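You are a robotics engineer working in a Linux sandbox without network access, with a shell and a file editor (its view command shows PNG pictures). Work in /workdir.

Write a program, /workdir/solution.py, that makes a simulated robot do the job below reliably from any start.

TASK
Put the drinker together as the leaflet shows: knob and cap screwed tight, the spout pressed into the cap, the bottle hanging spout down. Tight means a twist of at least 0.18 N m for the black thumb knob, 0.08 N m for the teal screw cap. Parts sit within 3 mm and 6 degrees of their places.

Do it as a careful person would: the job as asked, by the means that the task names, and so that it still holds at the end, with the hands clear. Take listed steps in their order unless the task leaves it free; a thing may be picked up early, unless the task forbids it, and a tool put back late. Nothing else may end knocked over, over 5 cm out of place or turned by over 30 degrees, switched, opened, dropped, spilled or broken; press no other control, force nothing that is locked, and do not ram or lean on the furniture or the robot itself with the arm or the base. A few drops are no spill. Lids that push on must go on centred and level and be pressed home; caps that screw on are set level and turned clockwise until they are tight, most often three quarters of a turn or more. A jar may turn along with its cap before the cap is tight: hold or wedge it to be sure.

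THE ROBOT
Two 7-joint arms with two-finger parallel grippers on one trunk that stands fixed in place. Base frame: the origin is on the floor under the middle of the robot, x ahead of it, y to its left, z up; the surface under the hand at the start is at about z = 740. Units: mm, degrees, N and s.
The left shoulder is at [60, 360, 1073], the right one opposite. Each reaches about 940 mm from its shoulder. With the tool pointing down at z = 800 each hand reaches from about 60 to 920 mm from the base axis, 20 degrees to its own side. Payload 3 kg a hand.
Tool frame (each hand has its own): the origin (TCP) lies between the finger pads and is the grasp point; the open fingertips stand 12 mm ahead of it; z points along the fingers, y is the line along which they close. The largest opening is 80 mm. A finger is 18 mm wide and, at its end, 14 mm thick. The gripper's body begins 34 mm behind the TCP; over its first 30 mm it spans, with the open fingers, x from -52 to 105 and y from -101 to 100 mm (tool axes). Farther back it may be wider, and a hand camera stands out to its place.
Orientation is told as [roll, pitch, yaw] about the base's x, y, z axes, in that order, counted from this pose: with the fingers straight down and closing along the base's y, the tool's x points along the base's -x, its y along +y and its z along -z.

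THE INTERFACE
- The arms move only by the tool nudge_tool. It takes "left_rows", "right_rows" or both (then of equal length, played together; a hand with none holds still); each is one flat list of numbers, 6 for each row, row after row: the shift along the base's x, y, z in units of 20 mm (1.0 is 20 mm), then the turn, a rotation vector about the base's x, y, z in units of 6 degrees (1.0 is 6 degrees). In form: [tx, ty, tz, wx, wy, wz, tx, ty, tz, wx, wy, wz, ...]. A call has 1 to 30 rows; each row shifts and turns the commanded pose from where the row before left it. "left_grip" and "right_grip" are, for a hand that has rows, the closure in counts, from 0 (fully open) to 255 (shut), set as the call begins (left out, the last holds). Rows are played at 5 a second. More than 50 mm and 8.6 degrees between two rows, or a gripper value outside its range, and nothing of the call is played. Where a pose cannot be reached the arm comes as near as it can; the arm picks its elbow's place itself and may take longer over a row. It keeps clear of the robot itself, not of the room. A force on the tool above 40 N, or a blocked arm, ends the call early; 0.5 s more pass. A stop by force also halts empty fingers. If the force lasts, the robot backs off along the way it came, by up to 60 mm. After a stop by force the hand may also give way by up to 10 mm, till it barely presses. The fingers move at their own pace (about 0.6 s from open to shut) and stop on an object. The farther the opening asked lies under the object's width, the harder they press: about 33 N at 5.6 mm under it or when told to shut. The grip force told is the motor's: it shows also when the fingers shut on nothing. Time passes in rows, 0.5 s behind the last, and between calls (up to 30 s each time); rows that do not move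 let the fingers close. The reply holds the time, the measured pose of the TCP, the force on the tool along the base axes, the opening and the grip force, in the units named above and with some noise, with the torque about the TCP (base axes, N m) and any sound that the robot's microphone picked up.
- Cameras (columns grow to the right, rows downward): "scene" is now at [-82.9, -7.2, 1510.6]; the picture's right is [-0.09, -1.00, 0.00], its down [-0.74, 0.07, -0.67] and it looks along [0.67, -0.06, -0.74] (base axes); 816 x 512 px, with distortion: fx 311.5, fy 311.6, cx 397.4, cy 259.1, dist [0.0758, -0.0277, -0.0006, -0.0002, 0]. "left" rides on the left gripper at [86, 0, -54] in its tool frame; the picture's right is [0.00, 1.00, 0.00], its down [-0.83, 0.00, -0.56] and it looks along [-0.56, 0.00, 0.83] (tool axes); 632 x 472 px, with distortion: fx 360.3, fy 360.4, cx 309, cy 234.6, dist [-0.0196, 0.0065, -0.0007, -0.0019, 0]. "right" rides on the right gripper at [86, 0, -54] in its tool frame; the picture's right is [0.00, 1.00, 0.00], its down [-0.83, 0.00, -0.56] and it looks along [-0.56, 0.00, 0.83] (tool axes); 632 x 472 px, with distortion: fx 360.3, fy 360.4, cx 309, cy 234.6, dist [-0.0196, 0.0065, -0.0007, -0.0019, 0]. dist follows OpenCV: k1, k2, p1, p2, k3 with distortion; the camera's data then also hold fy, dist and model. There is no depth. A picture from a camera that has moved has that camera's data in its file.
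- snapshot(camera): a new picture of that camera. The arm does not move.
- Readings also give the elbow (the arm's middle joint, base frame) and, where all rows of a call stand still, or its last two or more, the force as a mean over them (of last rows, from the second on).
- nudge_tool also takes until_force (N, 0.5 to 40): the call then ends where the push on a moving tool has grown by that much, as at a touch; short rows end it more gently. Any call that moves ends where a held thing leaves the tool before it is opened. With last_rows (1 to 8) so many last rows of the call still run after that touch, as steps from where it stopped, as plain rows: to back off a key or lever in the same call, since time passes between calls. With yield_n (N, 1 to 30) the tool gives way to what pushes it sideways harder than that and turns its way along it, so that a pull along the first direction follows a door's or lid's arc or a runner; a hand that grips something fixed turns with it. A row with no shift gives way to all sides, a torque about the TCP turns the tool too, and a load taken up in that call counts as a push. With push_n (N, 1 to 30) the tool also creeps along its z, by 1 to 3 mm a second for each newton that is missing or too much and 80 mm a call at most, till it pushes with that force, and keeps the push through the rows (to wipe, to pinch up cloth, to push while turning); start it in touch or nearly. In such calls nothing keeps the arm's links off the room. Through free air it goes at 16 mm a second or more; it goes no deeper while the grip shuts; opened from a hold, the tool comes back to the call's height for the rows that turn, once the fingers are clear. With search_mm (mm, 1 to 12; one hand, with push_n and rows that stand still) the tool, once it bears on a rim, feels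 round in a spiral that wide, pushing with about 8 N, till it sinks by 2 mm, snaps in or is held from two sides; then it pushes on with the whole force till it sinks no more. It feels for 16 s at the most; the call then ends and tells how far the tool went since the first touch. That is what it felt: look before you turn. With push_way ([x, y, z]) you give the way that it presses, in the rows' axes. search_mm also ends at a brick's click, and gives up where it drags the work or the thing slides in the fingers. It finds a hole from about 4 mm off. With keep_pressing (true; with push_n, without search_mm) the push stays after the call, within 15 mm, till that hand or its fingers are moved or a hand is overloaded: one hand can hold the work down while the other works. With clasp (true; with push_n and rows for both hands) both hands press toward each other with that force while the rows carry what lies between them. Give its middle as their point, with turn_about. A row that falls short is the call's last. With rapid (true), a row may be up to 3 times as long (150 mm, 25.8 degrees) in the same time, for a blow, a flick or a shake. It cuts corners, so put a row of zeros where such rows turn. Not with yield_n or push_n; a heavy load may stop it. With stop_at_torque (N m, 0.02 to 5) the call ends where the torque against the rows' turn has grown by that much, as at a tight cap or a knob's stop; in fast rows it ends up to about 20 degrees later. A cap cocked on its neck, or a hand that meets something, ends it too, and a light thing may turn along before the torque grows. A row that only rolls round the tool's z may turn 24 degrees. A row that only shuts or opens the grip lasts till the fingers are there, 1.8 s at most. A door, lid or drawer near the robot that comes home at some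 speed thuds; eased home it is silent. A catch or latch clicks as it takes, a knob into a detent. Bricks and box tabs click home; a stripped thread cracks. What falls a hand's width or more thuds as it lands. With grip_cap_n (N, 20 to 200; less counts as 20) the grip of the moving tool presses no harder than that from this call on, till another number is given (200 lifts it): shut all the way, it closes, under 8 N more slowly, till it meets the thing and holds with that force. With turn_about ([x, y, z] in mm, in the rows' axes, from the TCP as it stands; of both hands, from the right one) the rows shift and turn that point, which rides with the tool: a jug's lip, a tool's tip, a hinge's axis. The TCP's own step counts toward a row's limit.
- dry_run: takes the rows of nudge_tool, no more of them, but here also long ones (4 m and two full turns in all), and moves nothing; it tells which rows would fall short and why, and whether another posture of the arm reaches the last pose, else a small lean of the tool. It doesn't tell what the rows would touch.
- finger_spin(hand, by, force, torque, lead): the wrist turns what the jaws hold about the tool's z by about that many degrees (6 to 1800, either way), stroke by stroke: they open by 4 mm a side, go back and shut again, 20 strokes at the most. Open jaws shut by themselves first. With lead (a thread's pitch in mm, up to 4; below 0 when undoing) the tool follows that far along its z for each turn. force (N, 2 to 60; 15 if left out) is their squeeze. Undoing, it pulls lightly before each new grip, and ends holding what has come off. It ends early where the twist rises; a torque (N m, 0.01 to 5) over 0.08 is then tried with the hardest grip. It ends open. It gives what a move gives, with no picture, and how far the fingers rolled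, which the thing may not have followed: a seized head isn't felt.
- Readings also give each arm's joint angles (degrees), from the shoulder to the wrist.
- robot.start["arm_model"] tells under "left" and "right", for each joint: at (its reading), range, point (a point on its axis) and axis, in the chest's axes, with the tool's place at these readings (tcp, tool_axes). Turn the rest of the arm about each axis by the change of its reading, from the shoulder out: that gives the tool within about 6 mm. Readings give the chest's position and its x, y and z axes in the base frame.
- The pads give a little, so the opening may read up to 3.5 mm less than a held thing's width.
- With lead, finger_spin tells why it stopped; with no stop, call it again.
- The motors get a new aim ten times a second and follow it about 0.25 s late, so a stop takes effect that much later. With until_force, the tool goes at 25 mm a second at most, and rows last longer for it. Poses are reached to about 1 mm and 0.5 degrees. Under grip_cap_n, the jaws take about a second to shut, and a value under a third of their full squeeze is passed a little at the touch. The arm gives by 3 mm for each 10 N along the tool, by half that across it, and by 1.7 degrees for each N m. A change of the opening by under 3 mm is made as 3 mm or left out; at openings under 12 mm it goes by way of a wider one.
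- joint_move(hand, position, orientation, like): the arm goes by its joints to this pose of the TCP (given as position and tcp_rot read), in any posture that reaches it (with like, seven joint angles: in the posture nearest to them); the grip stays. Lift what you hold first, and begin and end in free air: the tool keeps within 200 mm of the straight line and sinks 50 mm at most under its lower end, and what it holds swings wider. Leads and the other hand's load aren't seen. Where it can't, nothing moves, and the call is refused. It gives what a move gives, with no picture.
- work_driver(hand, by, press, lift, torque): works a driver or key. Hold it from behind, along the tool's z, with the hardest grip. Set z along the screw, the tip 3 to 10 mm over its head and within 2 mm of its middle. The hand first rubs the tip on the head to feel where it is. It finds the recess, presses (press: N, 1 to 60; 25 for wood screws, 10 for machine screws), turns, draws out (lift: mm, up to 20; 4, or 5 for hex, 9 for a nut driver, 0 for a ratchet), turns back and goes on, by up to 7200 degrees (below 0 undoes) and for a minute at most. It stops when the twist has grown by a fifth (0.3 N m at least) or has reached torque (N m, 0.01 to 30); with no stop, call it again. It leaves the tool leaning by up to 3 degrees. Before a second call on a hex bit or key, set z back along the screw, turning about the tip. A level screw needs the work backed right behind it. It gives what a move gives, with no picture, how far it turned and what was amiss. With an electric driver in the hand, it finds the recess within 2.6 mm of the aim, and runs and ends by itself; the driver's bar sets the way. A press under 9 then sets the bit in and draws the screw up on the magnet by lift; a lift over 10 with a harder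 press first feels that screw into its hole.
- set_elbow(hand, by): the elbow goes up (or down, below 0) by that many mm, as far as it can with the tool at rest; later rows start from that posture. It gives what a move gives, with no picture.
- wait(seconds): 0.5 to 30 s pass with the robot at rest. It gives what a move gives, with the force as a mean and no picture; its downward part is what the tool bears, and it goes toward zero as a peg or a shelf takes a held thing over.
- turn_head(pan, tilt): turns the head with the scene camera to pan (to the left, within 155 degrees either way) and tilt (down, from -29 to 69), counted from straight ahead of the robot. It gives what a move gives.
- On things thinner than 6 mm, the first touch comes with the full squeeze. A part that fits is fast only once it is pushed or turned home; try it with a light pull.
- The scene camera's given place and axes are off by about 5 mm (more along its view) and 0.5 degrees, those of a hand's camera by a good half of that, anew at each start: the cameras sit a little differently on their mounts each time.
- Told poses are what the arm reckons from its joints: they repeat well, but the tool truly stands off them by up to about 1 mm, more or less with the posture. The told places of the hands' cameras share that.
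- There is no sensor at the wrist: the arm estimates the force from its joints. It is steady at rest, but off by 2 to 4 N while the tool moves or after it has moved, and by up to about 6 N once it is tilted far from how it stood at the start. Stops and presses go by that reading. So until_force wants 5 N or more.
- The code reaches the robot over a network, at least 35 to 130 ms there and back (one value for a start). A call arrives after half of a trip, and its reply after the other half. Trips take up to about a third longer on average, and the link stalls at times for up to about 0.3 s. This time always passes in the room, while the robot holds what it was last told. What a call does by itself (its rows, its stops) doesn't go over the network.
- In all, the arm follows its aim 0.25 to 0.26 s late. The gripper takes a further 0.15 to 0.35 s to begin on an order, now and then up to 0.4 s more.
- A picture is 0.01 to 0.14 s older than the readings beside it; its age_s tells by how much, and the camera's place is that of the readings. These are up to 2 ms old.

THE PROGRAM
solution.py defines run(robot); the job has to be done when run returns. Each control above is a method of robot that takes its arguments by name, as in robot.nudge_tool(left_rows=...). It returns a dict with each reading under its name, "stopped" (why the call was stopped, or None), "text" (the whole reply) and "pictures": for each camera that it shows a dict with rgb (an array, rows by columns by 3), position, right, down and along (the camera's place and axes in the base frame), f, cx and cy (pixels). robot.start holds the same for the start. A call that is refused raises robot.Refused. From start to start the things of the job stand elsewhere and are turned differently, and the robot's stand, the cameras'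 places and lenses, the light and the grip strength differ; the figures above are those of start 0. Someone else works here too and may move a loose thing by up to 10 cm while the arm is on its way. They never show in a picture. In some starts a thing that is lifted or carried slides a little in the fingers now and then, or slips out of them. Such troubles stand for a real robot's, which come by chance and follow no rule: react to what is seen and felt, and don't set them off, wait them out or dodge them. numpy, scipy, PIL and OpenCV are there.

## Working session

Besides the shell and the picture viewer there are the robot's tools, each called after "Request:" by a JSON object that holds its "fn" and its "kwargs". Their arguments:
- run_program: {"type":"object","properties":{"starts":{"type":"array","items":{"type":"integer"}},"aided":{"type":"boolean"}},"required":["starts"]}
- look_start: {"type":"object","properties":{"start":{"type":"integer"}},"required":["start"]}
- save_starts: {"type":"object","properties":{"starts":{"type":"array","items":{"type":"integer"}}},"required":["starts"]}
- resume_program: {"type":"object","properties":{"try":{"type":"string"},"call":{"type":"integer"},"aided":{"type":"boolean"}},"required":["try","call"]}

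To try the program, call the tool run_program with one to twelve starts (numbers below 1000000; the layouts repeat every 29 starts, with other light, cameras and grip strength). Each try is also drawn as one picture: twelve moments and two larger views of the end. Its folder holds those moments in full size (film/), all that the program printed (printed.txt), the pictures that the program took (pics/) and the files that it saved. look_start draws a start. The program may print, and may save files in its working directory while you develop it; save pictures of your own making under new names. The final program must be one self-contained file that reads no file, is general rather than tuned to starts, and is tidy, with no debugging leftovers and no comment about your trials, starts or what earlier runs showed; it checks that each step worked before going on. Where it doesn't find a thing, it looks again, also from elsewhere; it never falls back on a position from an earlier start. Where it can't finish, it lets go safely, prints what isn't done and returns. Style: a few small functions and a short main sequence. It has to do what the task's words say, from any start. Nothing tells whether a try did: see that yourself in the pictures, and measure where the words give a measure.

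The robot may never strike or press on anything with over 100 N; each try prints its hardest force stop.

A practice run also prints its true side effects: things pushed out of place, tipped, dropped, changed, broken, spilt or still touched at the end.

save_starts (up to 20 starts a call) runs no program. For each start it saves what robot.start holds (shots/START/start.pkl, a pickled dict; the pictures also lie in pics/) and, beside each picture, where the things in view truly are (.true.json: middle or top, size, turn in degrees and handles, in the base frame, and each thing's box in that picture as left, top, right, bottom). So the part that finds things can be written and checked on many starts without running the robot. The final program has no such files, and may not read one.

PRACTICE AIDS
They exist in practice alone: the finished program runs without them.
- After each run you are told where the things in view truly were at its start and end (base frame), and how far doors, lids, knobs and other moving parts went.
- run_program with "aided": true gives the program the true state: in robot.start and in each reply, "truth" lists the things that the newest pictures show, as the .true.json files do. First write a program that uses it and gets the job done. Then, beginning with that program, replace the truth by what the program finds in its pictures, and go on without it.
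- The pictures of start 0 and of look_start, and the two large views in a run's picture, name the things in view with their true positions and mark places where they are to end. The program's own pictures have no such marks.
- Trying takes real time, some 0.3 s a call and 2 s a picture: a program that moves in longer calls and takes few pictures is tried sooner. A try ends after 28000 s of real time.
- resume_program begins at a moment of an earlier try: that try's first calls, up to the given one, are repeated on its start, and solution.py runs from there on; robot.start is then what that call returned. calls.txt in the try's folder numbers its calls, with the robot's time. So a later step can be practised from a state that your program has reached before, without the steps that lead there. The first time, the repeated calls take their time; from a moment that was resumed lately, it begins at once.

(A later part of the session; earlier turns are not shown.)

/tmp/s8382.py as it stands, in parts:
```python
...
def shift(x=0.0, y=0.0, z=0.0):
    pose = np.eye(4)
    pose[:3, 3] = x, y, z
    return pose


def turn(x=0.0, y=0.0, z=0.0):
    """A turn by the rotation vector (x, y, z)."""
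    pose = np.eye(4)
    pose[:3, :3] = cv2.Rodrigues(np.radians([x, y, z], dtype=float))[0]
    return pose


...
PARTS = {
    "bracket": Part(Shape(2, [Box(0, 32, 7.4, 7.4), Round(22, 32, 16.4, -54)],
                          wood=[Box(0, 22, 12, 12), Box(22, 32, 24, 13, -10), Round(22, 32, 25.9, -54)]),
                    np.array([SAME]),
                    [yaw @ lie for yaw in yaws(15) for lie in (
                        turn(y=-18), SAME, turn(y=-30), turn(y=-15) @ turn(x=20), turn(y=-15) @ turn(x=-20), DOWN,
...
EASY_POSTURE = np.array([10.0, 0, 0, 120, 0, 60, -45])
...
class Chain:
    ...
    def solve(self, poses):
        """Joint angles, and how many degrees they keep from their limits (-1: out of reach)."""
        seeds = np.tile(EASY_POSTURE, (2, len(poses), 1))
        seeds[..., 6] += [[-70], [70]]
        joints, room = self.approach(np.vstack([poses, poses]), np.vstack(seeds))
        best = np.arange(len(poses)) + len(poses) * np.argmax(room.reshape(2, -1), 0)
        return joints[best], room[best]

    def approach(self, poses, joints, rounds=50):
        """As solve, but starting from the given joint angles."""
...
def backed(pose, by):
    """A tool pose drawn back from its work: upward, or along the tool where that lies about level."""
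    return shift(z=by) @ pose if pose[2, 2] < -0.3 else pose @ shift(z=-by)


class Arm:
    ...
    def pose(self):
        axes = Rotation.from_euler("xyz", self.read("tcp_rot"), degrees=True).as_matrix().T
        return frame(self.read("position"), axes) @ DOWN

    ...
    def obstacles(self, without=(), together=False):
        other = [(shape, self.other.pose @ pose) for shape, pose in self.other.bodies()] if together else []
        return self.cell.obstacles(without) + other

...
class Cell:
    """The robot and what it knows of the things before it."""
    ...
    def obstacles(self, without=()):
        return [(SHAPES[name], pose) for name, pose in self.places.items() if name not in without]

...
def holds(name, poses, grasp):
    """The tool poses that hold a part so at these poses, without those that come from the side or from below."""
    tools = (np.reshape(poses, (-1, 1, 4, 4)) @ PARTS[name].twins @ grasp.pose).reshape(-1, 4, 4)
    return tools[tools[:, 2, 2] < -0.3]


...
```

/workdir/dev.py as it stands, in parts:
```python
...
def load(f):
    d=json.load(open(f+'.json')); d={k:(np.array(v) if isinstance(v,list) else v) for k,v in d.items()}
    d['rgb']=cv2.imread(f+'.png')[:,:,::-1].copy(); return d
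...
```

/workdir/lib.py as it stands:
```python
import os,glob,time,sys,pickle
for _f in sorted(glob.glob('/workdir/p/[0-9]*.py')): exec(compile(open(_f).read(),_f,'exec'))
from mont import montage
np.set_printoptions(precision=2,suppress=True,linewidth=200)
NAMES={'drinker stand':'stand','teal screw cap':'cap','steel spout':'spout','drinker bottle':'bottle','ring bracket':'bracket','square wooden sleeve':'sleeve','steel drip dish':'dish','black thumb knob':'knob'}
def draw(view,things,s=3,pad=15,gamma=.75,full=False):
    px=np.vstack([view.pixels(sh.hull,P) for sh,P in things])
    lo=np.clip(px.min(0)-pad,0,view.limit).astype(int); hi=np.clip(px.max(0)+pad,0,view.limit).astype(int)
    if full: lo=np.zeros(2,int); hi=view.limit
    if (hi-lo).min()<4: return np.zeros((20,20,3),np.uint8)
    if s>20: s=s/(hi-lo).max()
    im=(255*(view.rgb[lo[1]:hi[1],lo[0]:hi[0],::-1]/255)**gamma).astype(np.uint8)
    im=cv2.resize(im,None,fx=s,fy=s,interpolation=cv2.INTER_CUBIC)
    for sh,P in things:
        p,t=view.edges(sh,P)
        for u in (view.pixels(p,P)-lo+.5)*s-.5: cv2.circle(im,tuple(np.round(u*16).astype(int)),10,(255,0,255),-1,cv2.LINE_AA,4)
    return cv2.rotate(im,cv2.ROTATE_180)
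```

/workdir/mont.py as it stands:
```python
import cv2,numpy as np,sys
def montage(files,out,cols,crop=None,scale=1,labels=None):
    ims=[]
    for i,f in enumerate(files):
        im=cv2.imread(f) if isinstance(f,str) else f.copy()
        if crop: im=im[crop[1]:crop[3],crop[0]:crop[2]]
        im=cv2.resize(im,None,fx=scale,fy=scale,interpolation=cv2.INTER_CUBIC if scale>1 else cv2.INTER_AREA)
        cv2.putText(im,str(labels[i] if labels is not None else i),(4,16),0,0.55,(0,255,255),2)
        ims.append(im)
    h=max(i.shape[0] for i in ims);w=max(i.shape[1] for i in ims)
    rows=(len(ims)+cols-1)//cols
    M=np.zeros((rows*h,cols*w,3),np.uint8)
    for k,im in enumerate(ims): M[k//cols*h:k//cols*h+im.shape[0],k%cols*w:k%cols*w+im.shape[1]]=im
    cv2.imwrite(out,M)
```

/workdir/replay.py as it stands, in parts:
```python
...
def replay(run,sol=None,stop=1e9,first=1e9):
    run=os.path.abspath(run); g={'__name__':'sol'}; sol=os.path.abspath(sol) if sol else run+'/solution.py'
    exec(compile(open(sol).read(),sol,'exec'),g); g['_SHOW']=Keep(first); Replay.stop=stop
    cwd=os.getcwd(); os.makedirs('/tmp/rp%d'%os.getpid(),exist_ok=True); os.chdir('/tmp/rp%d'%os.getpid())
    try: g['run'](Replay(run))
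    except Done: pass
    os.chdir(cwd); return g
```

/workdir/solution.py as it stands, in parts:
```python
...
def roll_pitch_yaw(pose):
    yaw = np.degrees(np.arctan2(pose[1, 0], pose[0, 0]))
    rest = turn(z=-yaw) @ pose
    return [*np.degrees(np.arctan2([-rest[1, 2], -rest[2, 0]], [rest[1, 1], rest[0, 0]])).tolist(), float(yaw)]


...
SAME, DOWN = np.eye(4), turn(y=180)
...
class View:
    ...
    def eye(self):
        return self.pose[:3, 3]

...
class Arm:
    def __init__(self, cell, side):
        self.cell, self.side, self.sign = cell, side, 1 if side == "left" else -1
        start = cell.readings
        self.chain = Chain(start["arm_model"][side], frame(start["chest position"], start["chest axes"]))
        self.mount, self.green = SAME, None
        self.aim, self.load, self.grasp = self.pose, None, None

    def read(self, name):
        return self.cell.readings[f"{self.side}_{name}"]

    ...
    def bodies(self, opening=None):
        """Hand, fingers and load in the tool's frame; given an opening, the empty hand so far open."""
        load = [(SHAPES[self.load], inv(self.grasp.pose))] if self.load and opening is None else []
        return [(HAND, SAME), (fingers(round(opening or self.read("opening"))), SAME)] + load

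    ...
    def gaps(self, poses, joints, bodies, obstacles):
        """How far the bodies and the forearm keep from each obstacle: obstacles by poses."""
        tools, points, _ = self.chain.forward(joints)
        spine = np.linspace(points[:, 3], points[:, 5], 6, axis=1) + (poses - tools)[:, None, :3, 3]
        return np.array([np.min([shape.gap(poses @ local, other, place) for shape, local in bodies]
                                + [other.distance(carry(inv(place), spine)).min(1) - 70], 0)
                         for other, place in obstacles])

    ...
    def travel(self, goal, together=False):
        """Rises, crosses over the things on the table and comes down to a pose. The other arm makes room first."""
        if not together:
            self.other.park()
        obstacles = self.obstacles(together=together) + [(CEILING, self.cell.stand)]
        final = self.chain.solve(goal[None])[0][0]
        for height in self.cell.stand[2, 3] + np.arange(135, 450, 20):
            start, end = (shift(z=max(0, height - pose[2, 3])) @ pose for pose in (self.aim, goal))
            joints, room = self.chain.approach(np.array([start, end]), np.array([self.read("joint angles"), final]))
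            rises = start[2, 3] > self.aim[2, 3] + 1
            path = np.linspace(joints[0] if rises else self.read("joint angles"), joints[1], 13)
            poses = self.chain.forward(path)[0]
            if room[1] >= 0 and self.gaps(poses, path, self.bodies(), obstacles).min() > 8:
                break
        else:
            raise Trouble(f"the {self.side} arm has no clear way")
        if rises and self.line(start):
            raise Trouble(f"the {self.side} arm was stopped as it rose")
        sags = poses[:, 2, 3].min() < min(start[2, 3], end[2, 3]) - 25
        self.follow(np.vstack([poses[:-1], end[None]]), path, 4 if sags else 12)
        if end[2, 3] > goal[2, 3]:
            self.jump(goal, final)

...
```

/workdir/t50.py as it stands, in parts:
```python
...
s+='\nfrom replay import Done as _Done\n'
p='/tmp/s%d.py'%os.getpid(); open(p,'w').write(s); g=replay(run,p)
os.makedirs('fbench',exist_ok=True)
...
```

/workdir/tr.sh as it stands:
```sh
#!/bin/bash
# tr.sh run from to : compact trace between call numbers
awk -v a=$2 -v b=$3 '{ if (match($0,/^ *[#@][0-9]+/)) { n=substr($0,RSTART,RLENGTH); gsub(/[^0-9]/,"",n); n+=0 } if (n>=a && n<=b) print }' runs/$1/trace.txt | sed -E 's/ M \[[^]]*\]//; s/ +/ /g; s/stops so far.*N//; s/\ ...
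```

View /workdir/v/a.png

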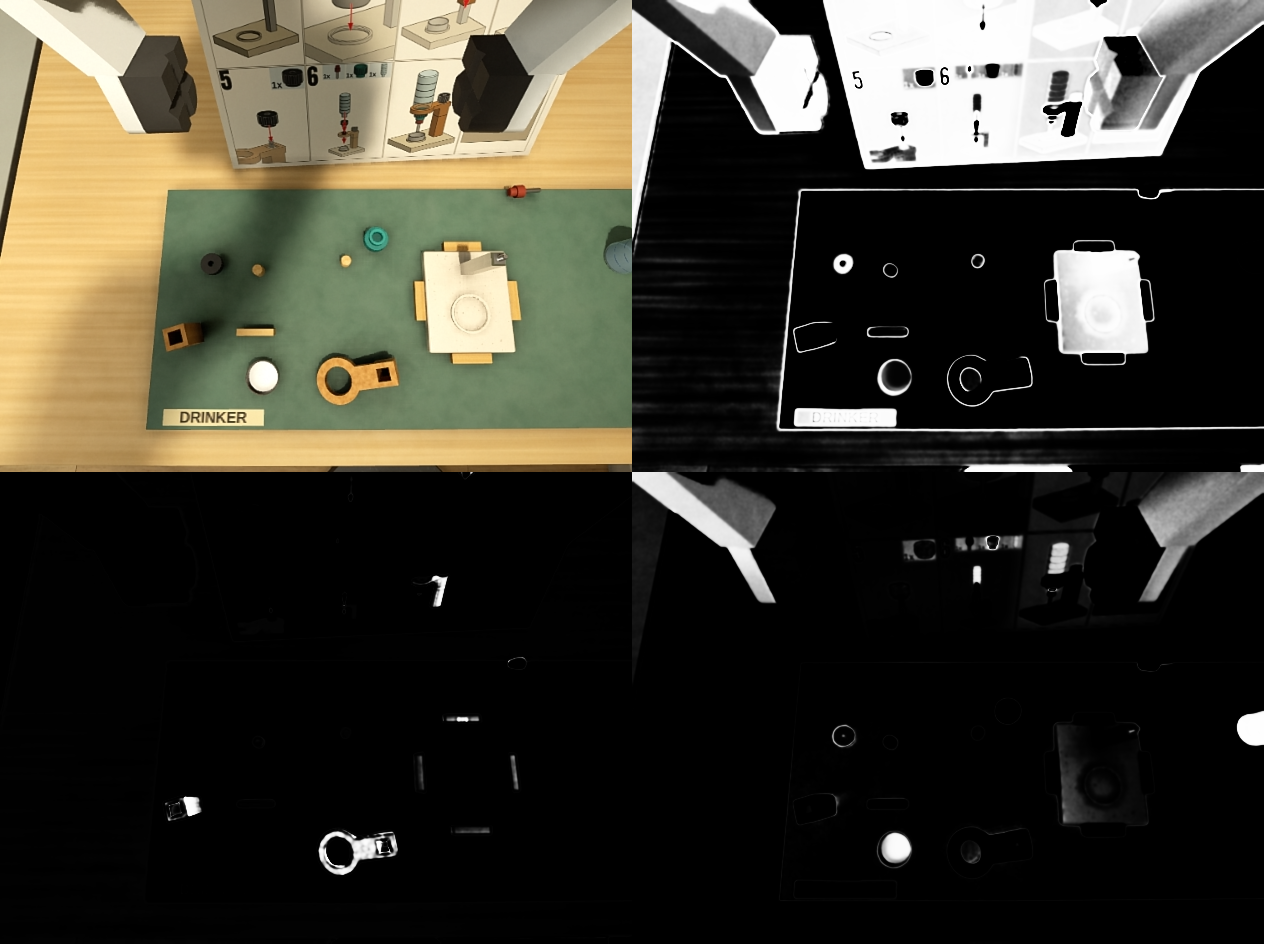

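```bash
cd /workdir && ./tr.sh 028_start131 235 312 190 | grep -v 'judge \(bottle\|cap\|spout\) n1 v2' | cut -c1-230; grep REFUSED runs/028_start131/trace.txt | head -3 | cut -c1-500
```

```text
 #235 joint l [691.1 43.7 1016.2] [0.2 5.2 150. ] F [-1.5 -0.3 1.4] op 35.5 
 @237 judge knob n2 v2 score 0.43 err [-0.1 -0.8 0.4] tilt 0/0 at [661. 61. 873.]
 plan knob left cost 4.3 w26 at [-0. 0. 15.] dir [0. 0. -1.]
 #238 nudge l [690.8 43.8 1016.9] [0.2 5.1 150.1] F [-1.2 0.1 1.6] op 35.5 {'left_grip': 140} 
 #239 joint l [660.7 60. 908.9] [0. -0.1 -30. ] F [-0.7 0.7 -0.5] op 35.5 
 @241 judge knob n1 v1 score 0.44 err [0.3 -1.2 -0.1] tilt 0/0 at [661. 61. 873.]
 #242 joint l [660.8 60. 901.5] [0. -0.1 -30. ] F [-1.3 0.2 0.2] op 35.5 
 #243 nudge l [660.9 60.1 879. ] [0. -0.1 -30. ] F [-0.1 1.2 0.6] op 35.5 {'until_force': 8} 
 #244 nudge l [661. 60.2 879. ] [0. -0.1 -30. ] F [0.2 1.3 0.7] op 24.6 {'left_grip': 255} 
 #245 finge l [661.2 59.9 877.6] [-0.2 0.5 149.6] F [-0.4 0.1 0.3] op 38.9 {'by': 720, 'torque': 0.24, 'lead': 1} fingers rolled: 720.0 | strokes: 5
 #246 finge l [661.3 59.2 876. ] [0.3 0.7 149.2] F [-0.8 0.8 0. ] op 38.9 {'by': 720, 'torque': 0.24, 'lead': 1} fingers rolled: 720.0 | strokes: 5
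 #247 finge l [660.9 59.5 874.4] [0.7 0.7 149.1] F [-0.8 0.3 0.8] op 38.9 {'by': 720, 'torque': 0.24, 'lead': 1} fingers rolled: 720.0 | strokes: 5
 #248 finge l [660.9 60.2 874.8] [-0.3 -1.1 -50.4] F [-0.4 0.8 0.5] op 38.9 {'by': 720, 'torque': 0.24, 'lead': 1} fingers rolled: 11.0 | strokes: 2 | stopped: the twist at the wrist rose to
 #249 finge l [660.8 60.5 874.8] [0.3 -1.1 -80.3] F [-0.6 0.8 -0.5] op 39.0 {'by': 30, 'torque': 0.3, 'lead': 1} fingers rolled: 30.0 | strokes: 1
 #250 nudge l [660.4 60.3 904.5] [0.3 -1.2 -80.3] F [-1.2 -0.7 -0.3] op 39.0 
 #251 joint l [644. 90.2 1016.7] [0. 5. -60.] F [0. 0.9 -1.4] op 39.0 
 #254 joint l [689.9 43.5 1016.4] [-0.1 5. 150. ] F [-0.8 -0.1 0.7] op 39.0 
 @256 judge knob n2 v2 score 0.38 err [-0.1 0.3 0.3] tilt 0/0 at [661. 59. 867.]
 #257 joint l [662.3 240. 1144.2] [0. 22.1 0.1] F [-0.6 -0.2 -0.1] op 39.0 
 #260 joint r [661.1 -120.4 1144.8] [0. 21.9 -0.2] F [-1.8 -2.2 1.6] op 44.6 
 #263 joint l [520.4 430.7 1107.7] [0.1 0. 0.2] F [0.6 0.8 -0.1] op 39.0 
 #264 joint r [537.7 -259.4 946.7] [0. 4.8 -0.1] F [-0.4 -2.1 -0.8] op 44.6 
 #267 joint r [588.2 -288. 946.4] [0. 5. 120.3] F [0.7 -2.5 1.4] op 44.6 
 @269 judge bottle n11 v2 score 0.56 err [0.6 -0.6 0.8] tilt 0/0 at [571. -255. 807.]
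 #270 joint l [662.4 239.3 1144.1] [0.2 21.8 0.1] F [-1.5 0.4 -0.8] op 39.0 
 #273 joint r [661.2 -120.4 1144.1] [-0.1 22.2 0.1] F [-0.7 -3.2 -0.7] op 44.6 
 #276 joint l [519.9 430.2 1107.2] [-0.1 -0.1 0.2] F [-0.2 0.6 0.5] op 39.0 
 #277 joint r [542.5 -213. 909.3] [-0.2 5. 30. ] F [0.1 -1.1 -0.1] op 44.6 
 #280 joint r [602. -212.6 908.6] [-0.1 4.7 149.8] F [1.2 -0.4 0.3] op 44.6 
 @282 judge cap n11 v2 score 0.52 err [0.6 -0.4 0.2] tilt 0/0 at [572. -192. 769.]
 plan cap left cost 25.6 w30 at [-0. 0. 15.] dir [0. 0. -1.]
 #283 nudge l [519.9 430.2 1107.3] [-0.1 0. 0.2] F [0.5 0.1 -0.7] op 39.0 {'left_grip': 127} 
 #284 joint r [520.3 -370. 1107.3] [0.1 -0.1 0. ] F [0.6 -3.5 -0.5] op 44.6 
 #285 joint l [573.3 -191.9 892.6] [-0.2 -0.2 120. ] F [0.2 -0.2 -1.1] op 39.0 
 #286 joint l [572.6 -192. 803.8] [-0.2 -0.1 120. ] F [-0.1 0.9 0.6] op 39.0 
 @288 judge cap n1 v1 score 0.51 err [-0.1 0.2 0.2] tilt 0/0 at [572. -192. 769.]
 #289 joint l [572. -191.1 793.6] [-0.1 -0.1 120. ] F [0.7 -0.2 -0.4] op 39.0 
 #290 nudge l [572.4 -191.4 772.8] [-0.1 -0.1 120. ] F [-1. -0.6 -0.5] op 39.0 {'until_force': 8} 
 #291 nudge l [572.1 -191. 771.7] [-0.1 -0.1 120. ] F [-0.4 0. -0.1] op 29.1 {'left_grip': 255} 
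 #292 nudge l [571.7 -191.3 802.2] [-0.2 -0.1 120. ] F [-1.6 0.5 -0.1] op 29.1 
 @294 judge cap n0 v1 score 0.33 err [-0.1 0.5 0.2] tilt 0/1 at [572. -192. 800.]
 in hand cap: origin [0.3 -0.1 13.8] change [-0.3 -0.1 -0.6] turn [-0.1 0.1 0. ]
 #295 nudge l [571.6 -191.5 891.9] [-0.1 -0.2 120.1] F [-0.7 -0.4 0.1] op 29.1 
 REFUSED joint_move {'hand': 'left', 'position': [571.8382236118932, -255.76161716114834, 892.3671739134815], 'orientation': [-0.08228113620277665, -0.17526654071473086, -44.96124412170147],
!! TROUBLE joint_move was refused: it found no way there; nothing moved
 #297 nudge l [573.5 -198.1 892.5] [-0.1 -0.1 136. ] F [0.2 1.5 -1.2] op 29.1 
 #298 nudge l [574.9 -204. 892.9] [-0.2 0.2 152.5] F [-0.3 1.1 0.5] op 29.1 
 #299 nudge l [575.3 -210.4 892.5] [-0.1 0.3 168.7] F [-0.8 0.5 0.5] op 29.1 
 #300 nudge l [575.7 -216. 892.6] [-0.1 0.2 -174.9] F [-0.1 2.6 -0.4] op 29.1 
 #301 nudge l [576.6 -221.8 892.1] [-0.1 0.1 -158.9] F [0.4 1.2 -0.6] op 29.1 
 #302 nudge l [576.9 -227.1 892.7] [0. 0.1 -142.5] F [-0.4 -0.1 0.4] op 29.1 
 #303 nudge l [576.6 -232.4 892.1] [0. -0.1 -126.2] F [0.3 1.3 0.8] op 29.1 
 #304 nudge l [576. -237.6 892.2] [-0.1 0. -109.9] F [-0.7 1. -0.6] op 29.1 
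 #305 nudge l [574.9 -242.6 892.4] [-0.1 0. -93.6] F [-1.3 1.4 -0.5] op 29.1 
 #306 nudge l [574.1 -247.1 892.8] [-0.1 0. -77.6] F [0.1 1.1 0.6] op 29.0 
 #307 nudge l [573.2 -251.4 892.2] [0. -0.1 -61.3] F [0. 1. 1.3] op 29.0 
 #308 nudge l [572.9 -253.2 892.5] [-0.1 -0.1 -55.4] F [-1.3 0.9 0.3] op 29.0 left hand out of reach, approached as far as the arm can: row 2 (row 2: the arm would meet the other arm; short 
 REFUSED joint_move {'hand': 'left', 'position': [571.8382236118932, -255.76161716114834, 892.3671739134815], 'orientation': [-0.08228113620277665, -0.17526654071473086, -44.96124412170147],
!! TROUBLE joint_move was refused: it found no way there; nothing moved
 #310 nudge r [520.2 -370. 1107.4] [0.1 -0.1 0.2] F [1. -3.5 1.7] op 54.6 {'right_grip': 80} 
 #311 joint l [513.8 -99.9 892.8] [0. 0.1 -44.8] F [0. 0.1 0.3] op 29.0 
 #312 joint l [514.2 -100.2 871.5] [0. 0.1 -44.8] F [0.9 0.9 -0.2] op 29.0 
   REFUSED joint_move {'hand': 'left', 'position': [571.8382236118932, -255.76161716114834, 892.3671739134815], 'orientation': [-0.08228113620277665, -0.17526654071473086, -44.96124412170147], 'like': [50.25685670147596, 64.6425645675577, 0.028353800782976352, 42.566006103220815, 0.04262536901210067, 72.61110320739495, 5.2700685011964765]} it found no way there; nothing moved
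   REFUSED joint_move {'hand': 'left', 'position': [571.8382236118932, -255.76161716114834, 892.3671739134815], 'orientation': [-0.08228113620277665, -0.17526654071473086, -44.96124412170147], 'like': [58.6, 65.4, -19.9, 43.3, 19.0, 73.4, -10.9]} it found no way there; nothing moved
   REFUSED joint_move {'hand': 'left', 'position': [571.4315220725045, -255.2171082005022, 892.3671739134815], 'orientation': [0.15412541771219676, -0.3149213983169964, -45.078717202595705], 'like': [50.30899988171886, 63.9718586332638, 0.028960669536634526, 43.8133174144403, -0.21841756216637787, 71.91710131860265, 5.285805400491832]} it found no way there; nothing moved
```

```bash
cd /workdir && ./tr.sh 028_start138 222 250 190; echo; ./tr.sh 028_start133 158 176 190;  ./tr.sh 028_start133 286 345 190 | grep -v 'judge \(bottle\|cap\|spout\) n1 v2'
```

```text
 #222 joint r [610.4 -170.1 1143.4] [-0.1 22. -0.2] F [-2.4 1.7 0.5] op 33.9 
 @224 judge bottle n1 v2 score 0.46 err [0.3 -0.3 -2.7] tilt 0/0 at [691. -100. 807.]
 @224 judge cap n1 v2 score 0.52 err [-3.2 -0.4 -2.5] tilt 7/0 at [445. -205. 769.]
 @224 judge spout n1 v2 score 0.52 err [-0.6 -0.3 -2.1] tilt 89/90 at [550. -306. 765.]
 #225 joint l [520.2 404.8 1106.2] [-0.1 0. 0.1] F [1.9 1.4 -0.9] op 38.9 
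 #226 joint r [662.2 -116.7 947.7] [-0.1 5.1 30.2] F [-3. 0.9 -1.1] op 33.9 
 #229 joint r [721.3 -117.1 947.9] [0. 4.9 150.2] F [-1.1 2. -1. ] op 33.9 
 @231 judge bottle n11 v2 score 0.52 err [-0.3 -0.1 -0. ] tilt 0/0 at [691. -100. 807.]
 #232 joint r [519.8 -395.6 1106.3] [-0.2 0. 0. ] F [-0.5 -0.4 0.2] op 33.9 
 #233 joint l [610.3 189.5 1143.1] [0.2 22.1 0. ] F [3.9 1.9 2.3] op 38.9 
 #236 joint r [611. -170.2 1143.1] [0. 22. 0.] F [-1.3 0.5 0.2] op 33.9 
 @238 judge bottle n1 v2 score 0.48 err [-0. -0.3 -0.9] tilt 1/0 at [691. -100. 807.]
 @238 judge cap n1 v2 score 0.49 err [-3.1 -0.8 -2.6] tilt 6/0 at [445. -205. 769.]
 @238 judge spout n1 v2 score 0.55 err [-0.6 -0.1 -2.1] tilt 90/90 at [550. -306. 765.]
 #239 joint l [519.9 405.1 1106.4] [-0.1 -0.2 -0.2] F [2. -0.3 0.4] op 38.9 
 #240 joint r [448. -202.7 914.4] [0. 19.9 30.3] F [-3.9 0.5 -0.7] op 33.9 
 #243 joint r [479.2 -265.6 896.5] [-0.2 -10. 120.3] F [-1.5 -0.2 -0.5] op 33.9 
 @245 judge cap n12 v2 score 0.58 err [-0.3 0.2 0.1] tilt 0/0 at [445. -205. 769.]
 plan cap right cost 9.8 w30 at [-0. 0. 15.] dir [0. 0. -1.]
 #246 nudge r [479.3 -265.5 896.5] [-0.2 -10. 120.2] F [-1.4 -0.2 -0.5] op 39.8 {'right_grip': 127} 
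!! TROUBLE the right arm has no clear way
 #247 nudge l [519.8 405.2 1106.7] [-0.1 -0.1 -0.2] F [2.4 0.2 -0.2] op 48.7 {'left_grip': 99} 
 #248 nudge r [479.3 -265.5 896.5] [-0.2 -10. 120.2] F [-1.4 -0.2 -0.5] op 49.8 {'right_grip': 96} 
 #249 joint l [611. 189.4 1143.5] [0. 22.1 -0.2] F [3.3 1.1 0.4] op 48.7 

 #159 joint l [712.2 9.3 987.2] [-0.2 5. -179.8] F [-0.6 0.2 1.3] op 38.6 
 @161 judge bracket n2 v2 score 0.45 err [-0.1 -1.4 0.1] tilt 1/1 at [678. 10. 843.]
 #162 joint l [657.6 190.7 1134.7] [0.1 14.1 0.1] F [0.9 -0.5 0.2] op 38.6 
 #165 joint r [657.5 -169. 1133.5] [-0.1 13.8 0. ] F [-0.2 -0.1 1.5] op 49.1 
 @167 judge bottle n1 v2 score 0.46 err [0.8 -0.3 2.9] tilt 1/0 at [538. 90. 807.]
 @167 judge knob n1 v2 score 0.51 err [-0.6 -0.9 2. ] tilt 1/0 at [812. 31. 765.]
 @167 judge cap n1 v2 score 0.41 err [-0.4 0.9 3. ] tilt 6/0 at [760. -284. 769.]
 @167 judge spout n1 v2 score 0.52 err [-0. 0.1 3.1] tilt 88/90 at [697. -165. 765.]
 #168 joint r [519.5 -395.4 1106.9] [0. -0.1 0. ] F [0.4 1. 0.7] op 49.1 
 #169 joint l [752. 64.2 899.7] [0.1 -10. -29.8] F [-0.6 0.9 0.3] op 38.6 
 #172 joint l [808.9 26.8 916.3] [-0.2 19.9 -149.9] F [0.4 2. 2.3] op 38.6 
 @174 judge knob n13 v2 score 0.60 err [-0. -0.9 1.4] tilt 0/0 at [812. 31. 765.]
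 plan knob None
 plan knob None
 plan knob None
!! TROUBLE there is no way to take the knob
 #175 nudge l [809. 27.1 916.3] [-0.2 20. -149.8] F [0.6 1.5 2.8] op 48.6 {'left_grip': 100} 
 #176 nudge r [520. -395. 1106.8] [0. 0. 0.] F [-1.3 1.5 -0.6] op 59.1 {'right_grip': 66} 
 @286 judge knob n13 v2 score 0.58 err [-0.1 -1. 1.1] tilt 0/0 at [812. 31. 765.]
 plan knob None
 plan knob None
 plan knob None
!! TROUBLE there is no way to take the knob
 #287 nudge l [807.9 27.7 914.1] [0.2 20. -150. ] F [-0.1 0.5 -0.1] op 78.6 {'left_grip': 0} 
 #288 nudge r [520. -394.6 1107.1] [0.2 -0.2 0. ] F [0.5 0. 1.8] op 79.1 {'right_grip': 0} 
 #289 joint l [657.6 190.7 1133.7] [-0.1 13.9 0. ] F [1.3 1.1 1. ] op 78.6 
 #292 joint r [657.9 -169.4 1134.6] [0. 14. -0.1] F [-0.4 -1.4 -0.2] op 79.1 
 @294 judge knob n1 v2 score 0.56 err [-0.8 -0.9 1.3] tilt 2/0 at [812. 31. 765.]
 #295 joint r [519.8 -395.3 1106.7] [0. -0.2 -0.1] F [1. 1.5 0.9] op 79.1 
 #296 joint l [782.4 46.8 909.7] [0.2 5.1 -30. ] F [1.3 1.5 1.2] op 78.6 
 #299 joint l [807.8 28.2 913. ] [-0.2 19.9 -150.3] F [-0.8 1.8 2.3] op 78.6 
 @301 judge knob n13 v2 score 0.58 err [-0.1 -1.2 1.3] tilt 0/0 at [812. 31. 765.]
 #302 joint l [657.8 190.9 1134.1] [-0.2 13.8 -0.2] F [0.9 -0.2 0.3] op 78.6 
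 #305 joint r [657.8 -168.9 1134.8] [-0.1 13.9 -0.1] F [-0.2 -0.9 0.6] op 79.1 
 @307 judge knob n1 v2 score 0.52 err [-0.8 -0.9 1.5] tilt 3/0 at [812. 31. 765.]
 #308 joint r [520.4 -395.4 1107.1] [0. 0.2 -0.2] F [0.3 1.4 0.9] op 79.1 
 #309 joint l [782. 46.7 909.5] [-0.2 5.1 -29.9] F [0.5 1.3 -0.8] op 78.6 
 #312 joint l [808. 27.1 914.3] [0. 19.9 -150.3] F [-0.9 1. 0.4] op 78.6 
 @314 judge knob n13 v2 score 0.57 err [0.1 -1.1 1.2] tilt 0/0 at [812. 31. 765.]
 plan knob None
 plan knob left cost 30.5 w26 at [-0.8 0. 17.9] dir [0.3 0. -1. ]
 #315 nudge l [808.1 27. 914.4] [0. 19.9 -150.1] F [-0.8 1. 0.3] op 36.5 {'left_grip': 140} 
 #316 joint l [811.4 30.1 892.5] [-0.3 -15. -30.1] F [0.1 1.6 0.8] op 36.5 
 #317 joint l [811.5 30.7 806.1] [0. -15. -30.3] F [-0.7 1.4 1.4] op 36.5 
 @319 judge knob n1 v1 score 0.54 err [0.1 -1.1 1.5] tilt 0/0 at [812. 31. 765.]
 #320 joint l [811.4 30.7 797.8] [0. -15.1 -30.3] F [1. 1.7 2.8] op 36.5 
 #321 nudge l [811.3 30.6 775.8] [0. -15. -30.3] F [0.2 2. 2.8] op 36.5 {'until_force': 8} 
 #322 nudge l [811.3 30.6 775.9] [0. -15.1 -30.3] F [0.6 1.6 2.9] op 24.6 {'left_grip': 255} 
 #323 nudge l [811.3 30.7 805.4] [0. -15. -30.3] F [0.8 1.5 -1. ] op 24.6 
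 @325 judge knob n0 v1 score 0.35 err [0.3 -0.9 0.9] tilt 0/0 at [812. 31. 795.]
 in hand knob: origin [3.7 -0. 17.6] change [0.1 -0. 0.1] turn [0.1 0.2 -0. ]
 #326 nudge l [811.1 30.3 911.2] [0. -14.9 -30.3] F [0.8 1.6 0.5] op 24.6 
 #327 joint l [561.7 -149.6 912.6] [0. -15.4 -15.1] F [-0.3 1.5 1.3] op 24.6 
 #328 joint l [562.2 -149. 875.5] [0. -15.4 -15.1] F [0.8 1.1 1.2] op 24.6 
 #329 nudge l [562.3 -148.6 775.7] [0. -15.3 -15.1] F [1.4 1.1 1.1] op 24.6 {'until_force': 6} row 30: touch
 #330 nudge l [562.3 -148.6 775.6] [0. -15.3 -15.1] F [1.1 1.2 1. ] op 35.6 {'left_grip': 140} 
 #331 nudge l [561.5 -148.6 805.3] [0. -15.4 -15.1] F [0.2 1.4 -0.3] op 35.6 
 #332 nudge l [562.2 -149.2 891.5] [0. -15.3 -15.1] F [-0.3 0.2 1. ] op 35.6 
 #333 joint l [657.7 190.6 1134.7] [-0.2 14. 0.1] F [1.1 1.2 1.2] op 35.6 
 #336 joint r [657.8 -169.5 1134.3] [-0.3 14. -0.1] F [-0.7 0.8 0.3] op 79.1 
 @338 judge knob n1 v2 score 0.36 err [-0.7 0.3 1.5] tilt 3/0 at [564. -148. 765.]
 #339 joint l [519.7 405.5 1107. ] [-0.2 0.1 0. ] F [0.7 0.1 1.6] op 35.6 
 #340 joint r [534.1 -166.2 910. ] [0. 5. 30.] F [0.6 1. 1.1] op 79.1 
 #343 joint r [596.7 -149.2 909.4] [-0.2 4.8 -180. ] F [0.5 -0.8 1.2] op 79.1 
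 @345 judge knob n15 v2 score 0.41 err [-0.2 0.5 0.2] tilt 0/0 at [564. -148. 765.]
 plan knob left cost 11.8 w26 at [-0. 0. 15.] dir [0. 0. -1.]
```

```bash
cd /workdir && cat > t52.py <<'E'
import sys,os,numpy as np
from replay import replay
run='runs/028_start138'
s=open(run+'/solution.py').read()
s=s.replace('''            if room[1] >= 0 and self.gaps(poses, path, self.bodies(), obstacles).min() > 8:''','''            if len(_R.log)>245: print(len(_R.log),height,room,self.gaps(poses, path, self.bodies(), obstacles).min(1),joints,final,goal[:3,3],roll_pitch_yaw(goal@DOWN))
            if room[1] >= 0 and self.gaps(poses, path, self.bodies(), obstacles).min() > 8:''')
p='/tmp/s%d.py'%os.getpid(); open(p,'w').write(s); g=replay(run,p,246)
print(g['Chain'](g['_R'].start['arm_model']['right'],np.eye(4)).range)
E
OMP_NUM_THREADS=1 timeout 400 python3 t52.py | cut -c1-260 | head -24 &
cat > t53.py <<'E'
import sys,os,numpy as np
from replay import replay
run='runs/028_start133'
s=open(run+'/solution.py').read()
s+='''
_pl2=plan
from replay import Done as _Done
def plan(cell,name,*a,**k):
    if name=='knob':
        import pickle
        pickle.dump(dict(places=cell.places,start={k:v for k,v in _R.start.items() if k!='pictures'},readings={k:v for k,v in cell.readings.items() if k!='pictures'}),open('/workdir/bench/cell133.pk','wb')); raise _Done
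    return _pl2(cell,name,*a,**k)
'''
p='/tmp/s%d.py'%os.getpid(); open(p,'w').write(s); g=replay(run,p,246)
E
OMP_NUM_THREADS=1 timeout 400 python3 t53.py; wait
```

```text
247 891.7084267873694 [26. -1.] [30. 30. 30. 30. 30. 30. 30. 30. 30. 30. 30. 13.] [[  10.7   -0.2    0.   148.    15.9   36.6 -122.5]
 [  28.1   -2.9   -6.2  153.5   -0.7   29.4 -209. ]] [   7.9   13.7   11.6  152.4  -11.1   14.4 -209. ] [ 444.7 -204.8  802.3] [0.018141798585502737, 0.004851634676888769, -120.6900934383835]
247 911.7084267873694 [26.3 -1. ] [30. 30. 30. 30. 30. 30. 30. 30. 30. 30. 30. 30.] [[  10.5   -2.4    0.1  147.7   15.1   39.  -121.6]
 [  33.4   -6.2  -11.8  153.1   -2.4   33.  -209. ]] [   7.9   13.7   11.6  152.4  -11.1   14.4 -209. ] [ 444.7 -204.8  802.3] [0.018141798585502737, 0.004851634676888769, -120.6900934383835]
247 931.7084267873694 [26.9 -1. ] [30. 30. 30. 30. 30. 30. 30. 30. 30. 30. 30. 30.] [[  10.2   -5.1    0.1  147.1   14.1   42.3 -120.5]
 [  36.3   -9.3  -14.8  152.5   -4.    36.6 -209. ]] [   7.9   13.7   11.6  152.4  -11.1   14.4 -209. ] [ 444.7 -204.8  802.3] [0.018141798585502737, 0.004851634676888769, -120.6900934383835]
247 951.7084267873694 [27.7 -1. ] [30. 30. 30. 30. 30. 30. 30. 30. 30. 30. 30. 30.] [[  10.    -7.6    0.1  146.3   13.2   45.5 -119.6]
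 [  37.7  -12.2  -16.2  151.6   -5.3   40.2 -209. ]] [   7.9   13.7   11.6  152.4  -11.1   14.4 -209. ] [ 444.7 -204.8  802.3] [0.018141798585502737, 0.004851634676888769, -120.6900934383835]
247 971.7084267873694 [28.6 -1. ] [30. 30. 30. 30. 30. 30. 30. 30. 30. 30. 30. 30.] [[   9.8   -9.9    0.   145.4   12.5   48.7 -118.8]
 [  38.4  -14.9  -16.8  150.6   -6.2   43.8 -209. ]] [   7.9   13.7   11.6  152.4  -11.1   14.4 -209. ] [ 444.7 -204.8  802.3] [0.018141798585502737, 0.004851634676888769, -120.6900934383835]
247 991.7084267873694 [29.8 -1. ] [30. 30. 30. 30. 30. 30. 30. 30. 30. 30. 30. 30.] [[   9.7  -12.    -0.   144.2   11.9   51.9 -118. ]
 [  38.8  -17.2  -17.   149.3   -6.8   47.4 -209. ]] [   7.9   13.7   11.6  152.4  -11.1   14.4 -209. ] [ 444.7 -204.8  802.3] [0.018141798585502737, 0.004851634676888769, -120.6900934383835]
247 1011.7084267873694 [31.2 -1. ] [30. 30. 30. 30. 30. 30. 30. 30. 30. 30. 30. 30.] [[   9.6  -13.9   -0.   142.8   11.4   55.1 -117.4]
 [  39.   -19.3  -17.   147.9   -7.2   50.9 -209. ]] [   7.9   13.7   11.6  152.4  -11.1   14.4 -209. ] [ 444.7 -204.8  802.3] [0.018141798585502737, 0.004851634676888769, -120.6900934383835]
247 1031.7084267873693 [32.7 -1. ] [30. 30. 30. 30. 30. 30. 30. 30. 30. 30. 30. 30.] [[   9.4  -15.6   -0.1  141.3   11.    58.3 -116.7]
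 [  39.2  -21.2  -16.8  146.3   -7.4   54.3 -209. ]] [   7.9   13.7   11.6  152.4  -11.1   14.4 -209. ] [ 444.7 -204.8  802.3] [0.018141798585502737, 0.004851634676888769, -120.6900934383835]
247 1051.7084267873693 [34.4 -1. ] [30. 30. 30. 30. 30. 30. 30. 30. 30. 30. 30. 30.] [[   9.3  -17.    -0.1  139.6   10.6   61.4 -116.2]
 [  39.3  -22.7  -16.6  144.5   -7.5   57.6 -209. ]] [   7.9   13.7   11.6  152.4  -11.1   14.4 -209. ] [ 444.7 -204.8  802.3] [0.018141798585502737, 0.004851634676888769, -120.6900934383835]
247 1071.7084267873693 [36.3 -1. ] [30. 30. 30. 30. 30. 30. 30. 30. 30. 30. 30. 30.] [[   9.2  -18.2   -0.1  137.7   10.3   64.5 -115.7]
 [  39.5  -24.1  -16.4  142.5   -7.6   60.9 -209. ]] [   7.9   13.7   11.6  152.4  -11.1   14.4 -209. ] [ 444.7 -204.8  802.3] [0.018141798585502737, 0.004851634676888769, -120.6900934383835]
247 1091.7084267873693 [38.4 -1. ] [30. 30. 30. 30. 30. 30. 30. 30. 30. 30. 30. 30.] [[   9.1  -19.3   -0.1  135.6   10.1   67.6 -115.2]
 [  39.7  -25.2  -16.2  140.4   -7.6   64.1 -209. ]] [   7.9   13.7   11.6  152.4  -11.1   14.4 -209. ] [ 444.7 -204.8  802.3] [0.018141798585502737, 0.004851634676888769, -120.6900934383835]
247 1111.7084267873693 [40.6 -1. ] [30. 30. 30. 30. 30. 30. 30. 30. 30. 30. 30. 30.] [[   9.   -20.1   -0.1  133.4    9.9   70.6 -114.7]
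 [  39.9  -26.   -16.   138.1   -7.6   67.2 -209. ]] [   7.9   13.7   11.6  152.4  -11.1   14.4 -209. ] [ 444.7 -204.8  802.3] [0.018141798585502737, 0.004851634676888769, -120.6900934383835]
```

```bash
cd /workdir && cat > t54.py <<'E'
from lib import *
d=pickle.load(open('bench/cell133.pk','rb'))
class R: start=d['start']
cell=Cell(R); cell.places=d['places']; cell.readings=d['readings']
arm=cell.arms[1]; ch=arm.chain; print(ch.range.T)
for z in (772,802,892):
  for yaw in(-120.7,):
    P=shift(444.7,-204.8,z)@turn(z=yaw)@DOWN
    seeds=np.tile(EASY_POSTURE,(2,1)); seeds[:,6]+=[-70,70]
    for r in (50,100):
        print(z,r,*ch.approach(np.array([P,P]),seeds,r))
print({k:v[:3,3] for k,v in cell.places.items()})
# knob
for arm in cell.arms:
  for g in sorted(PARTS['knob'].grasps,key=lambda g:g.cost)[:12]:
    T=holds('knob',cell.places['knob'],g)
    if not len(T): continue
    j,room=arm.chain.solve(T); ob=arm.obstacles(); 
    G=np.array([arm.gaps(np.array([backed(t,by) for by in (0,10,24,45,75,120)]),np.tile(q,(6,1)),arm.bodies(36),ob).min(1) for t,q in zip(T,j)])
    ok=room>=3; b=np.argmax(np.where(ok,G.min(1),-99)); print(arm.side,g.pose[:3,2],g.pose[2,3].round(),ok.sum(),room.max().round(),G[b].round(),list(cell.places)[np.argmin(G[b])])
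E
OMP_NUM_THREADS=1 timeout 400 python3 t54.py
```

```text
[[-164.  -99. -164.    6. -164.    8. -209.]
 [ 164.   99.  164.  174.  164.  179.  119.]]
772 50 [[   9.77   19.67    8.58  150.8   -16.57   10.16 -205.1 ]
 [  50.76   21.69  -21.3   149.13   36.54   13.04  115.75]] [2.16 3.25]
772 100 [[  -1.07   20.78   16.7   149.8   -30.01   11.77 -195.2 ]
 [  58.65   23.35  -27.77  148.16   44.71   15.22  109.88]] [3.77 7.22]
802 50 [[   7.86   13.75   11.69  152.34  -11.15   14.45 -209.  ]
 [  60.98   16.87  -32.54  150.95   31.9    17.19  119.  ]] [-1. -1.]
802 100 [[   7.86   13.75   11.7   152.34  -11.16   14.45 -209.  ]
 [  61.04   16.88  -32.59  150.95   31.95   17.2   119.  ]] [-1. -1.]
892 50 [[  29.01   -2.98   -7.18  153.49   -0.82   29.47 -209.  ]
 [   0.76   -3.2    21.54  153.51    2.54   29.47  119.  ]] [-1. -1.]
892 100 [[  29.42   -2.98   -7.6   153.49   -0.86   29.47 -209.  ]
 [   0.47   -3.21   21.84  153.51    2.58   29.47  119.  ]] [-1. -1.]
{'floor': array([673.09,  10.43, 757.1 ]), 'fixtures': array([673.09,  10.43, 757.1 ]), 'stand': array([673.09,  10.43, 757.1 ]), 'leaflet': array([878.52, -25.14, 743.26]), 'dish': array([657.21,  10.31, 771.06]), 'sleeve': array([710.97,   9.05, 771.47]), 'bracket': array([711.19,   8.98, 827.45]), 'bottle': array([540.36,  87.85, 759.99]), 'knob': array([811.97,  30.12, 758.02]), 'cap': array([ 761.43, -282.75,  760.25]), 'spout': array([ 683.35, -151.59,  769.26])}
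left [ 0.  0. -1.] 15.0 0 -1.0 [  4.  30.  -7.  30.  30.  -7. -11.  30.   5.  30.  30.] bracket
left [ 0.26  0.   -0.97] 15.0 9 30.0 [ 2. 22. -0. 30. 30. 15.  4. 30.  5. 30. 30.] stand
left [-0.26  0.   -0.97] 15.0 7 30.0 [ 2. 30. -0. 26. 30. 15.  4. 30.  5. 30. 30.] stand
left [ 0.  0. -1.] 18.0 0 -1.0 [  7.  30.  -7.  30.  30.  -4. -11.  30.   5.  30.  30.] bracket
left [ 0.5   0.   -0.87] 15.0 10 30.0 [ 0. 26.  9. -4. 30.  5.  4. 30.  5. 30. 30.] leaflet
left [-0.5   0.   -0.87] 15.0 10 29.0 [ 1. 26.  9. -4. 30.  5.  4. 30.  5. 30. 30.] leaflet
left [ 0.26  0.   -0.97] 18.0 9 31.0 [ 5. 25.  0. 30. 30. 16.  5. 30.  5. 30. 30.] stand
left [-0.26  0.   -0.97] 18.0 7 31.0 [ 5. 30.  0. 28. 30. 16.  5. 30.  5. 30. 30.] stand
left [ 0.71  0.   -0.71] 14.0 10 30.0 [-14.   8. -11.  24.  22. -12. -14.  30.   5.  30.  30.] floor
left [-0.71  0.   -0.71] 14.0 10 31.0 [ 1. 19. -7.  6. 30. -3. -5. 30.  5. 30. 30.] stand
right [ 0.  0. -1.] 15.0 0 -1.0 [  4.  30.  -7.  30.  30.  -7. -11.  30.   5.  30.  30.] bracket
right [ 0.26  0.   -0.97] 15.0 2 17.0 [ 2. 27. -7. 30. 30.  3.  0. 30.  5. 30. 30.] stand
right [-0.26  0.   -0.97] 15.0 2 17.0 [ 2. 30. -7. 30. 30. 19.  0. 30.  5. 30. 30.] stand
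right [ 0.  0. -1.] 18.0 0 -1.0 [  7.  30.  -7.  30.  30.  -4. -11.  30.   5.  30.  30.] bracket
right [ 0.5   0.   -0.87] 15.0 7 26.0 [  0.  14. -16.  24.  30.  -1. -13.  30.   5.  30.  30.] stand
right [-0.5   0.   -0.87] 15.0 5 24.0 [  1.  18. -22.  30.  30.   9. -19.  30.   5.  30.  30.] stand
right [ 0.26  0.   -0.97] 18.0 2 18.0 [ 5. 29. -5. 30. 30.  3.  1. 30.  5. 30. 30.] stand
right [-0.26  0.   -0.97] 18.0 2 18.0 [ 5. 30. -5. 30. 30. 20.  3. 30.  5. 30. 30.] stand
right [ 0.71  0.   -0.71] 14.0 8 26.0 [-14.  14. -16.  -4.  25. -15. -21.  30.   5.  30.  30.] bracket
right [-0.71  0.   -0.71] 14.0 7 26.0 [  1.  14. -16.  -4.  25. -15. -21.  30.   5.  30.  30.] bracket
```

```bash
cd /workdir && cat t44.py; echo ----; cat t45.py; echo ---; cat t43.py | head -50; ls shots | head -40; ls shots/17 shots/17/pics
```

```text
import sys,numpy as np,gc
from replay import replay
g=replay('runs/'+sys.argv[1],None,int(sys.argv[2]))
cell=[o for o in gc.get_objects() if type(o).__name__=='Cell'][0]
globals().update({k:v for k,v in g.items() if not k.startswith('__')})
print([a.load for a in cell.arms], cell.places['spout'])
arm=[a for a in cell.arms if not a.load][0]
for grasp in sorted(PARTS['spout'].grasps,key=lambda g:g.cost)[:14]:
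    t=holds('spout',cell.places['spout'],grasp)
    if not len(t): continue
    j,room=arm.chain.solve(t)
    gaps=arm.gaps(t,j,arm.bodies(grasp.width+10),arm.obstacles())
    k=np.argmax(gaps.min(0))
    print(grasp.cost,grasp.width,grasp.pose[:3,2],len(t),'room',room,'j7',j[:,6],'gap',gaps.min(0),gaps.argmin(0))
print(list(cell.places))
----
from lib import *
log=pickle.load(open('runs/026_start115/log.pkl','rb'))
class R: start=log[0][2]
cell=Cell(R); cell.set_board(shift(560,0,757)); S=cell.stand
name=sys.argv[1]; built=int(sys.argv[2])
cell.places['leaflet']=shift(760,0,740)@turn(y=LEAFLET_LEAN)
if built: cell.places.update(sleeve=S@shift(POST_X,0,14),bracket=S@shift(POST_X,0,70),knob2=S@shift(POST_X,0,102)); SHAPES['knob2']=SHAPES['knob']
for x in (130,110,90,60,30,0,-30,-60,-90,-110,-130):
    row=''
    for y in (0,-25,-50,-75,-100,-125):
        if abs(x)<80 and abs(y)<70: row+='  .'; continue
        n=0; lies=[turn(z=a)@turn(y=90) for a in (0,45,90,135)] if name=='spout' else [SAME]
        for lie in lies:
            cell.places[name]=settle(SHAPES[name],S@shift(*[x,y,0]-SHAPES[name].middle(lie))@lie,S)
            n+=plan(cell,name,None,sorted(PARTS[name].grasps,key=lambda g:g.cost if g.width<40 else 0)[:18],[cell.arms[1]]).arm is None
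        row+=f'{n:3d}'
    print(f'{x:5d}',row,flush=True)
---
import sys,numpy as np,gc,pickle
from replay import replay
run,a,b=sys.argv[1],int(sys.argv[2]),int(sys.argv[3])
g=replay('runs/'+run,None,b,a)
cell=[o for o in gc.get_objects() if type(o).__name__=='Cell'][0]
globals().update({k:v for k,v in g.items() if not k.startswith('__')})
g['_QUIET'][0]=1
for n,name,f,shape,views in g['_SHOW']:
    if name=='dish' and abs(f.pose[2,2])>.99 and f.pose[2,3]<790:
        for v,s in views: v.screens=s
        vs=[v for v,s in views]; out=[]
        for lie in (SAME,DOWN):
            p=settle(shape,shift(*shape.middle(f.pose)-shape.middle(lie))@lie,cell.stand)
            s,q=g['_judge'](shape,[p],vs,UPRIGHT); out.append(f'{s:.2f} dz {q[2,3]-p[2,3]:.1f}' if q is not None else 'none')
        print(sys.argv[1],n,len(vs),out)
0
1
10
11
12
13
14
15
16
17
18
19
2
20
21
22
23
24
25
26
27
28
3
4
5
6
7
8
9
shots/17:
pics
start.pkl

shots/17/pics:
000_left.json
000_left.png
000_left.true.json
000_right.json
000_right.png
000_right.true.json
000_scene.json
000_scene.png
000_scene.true.json
```

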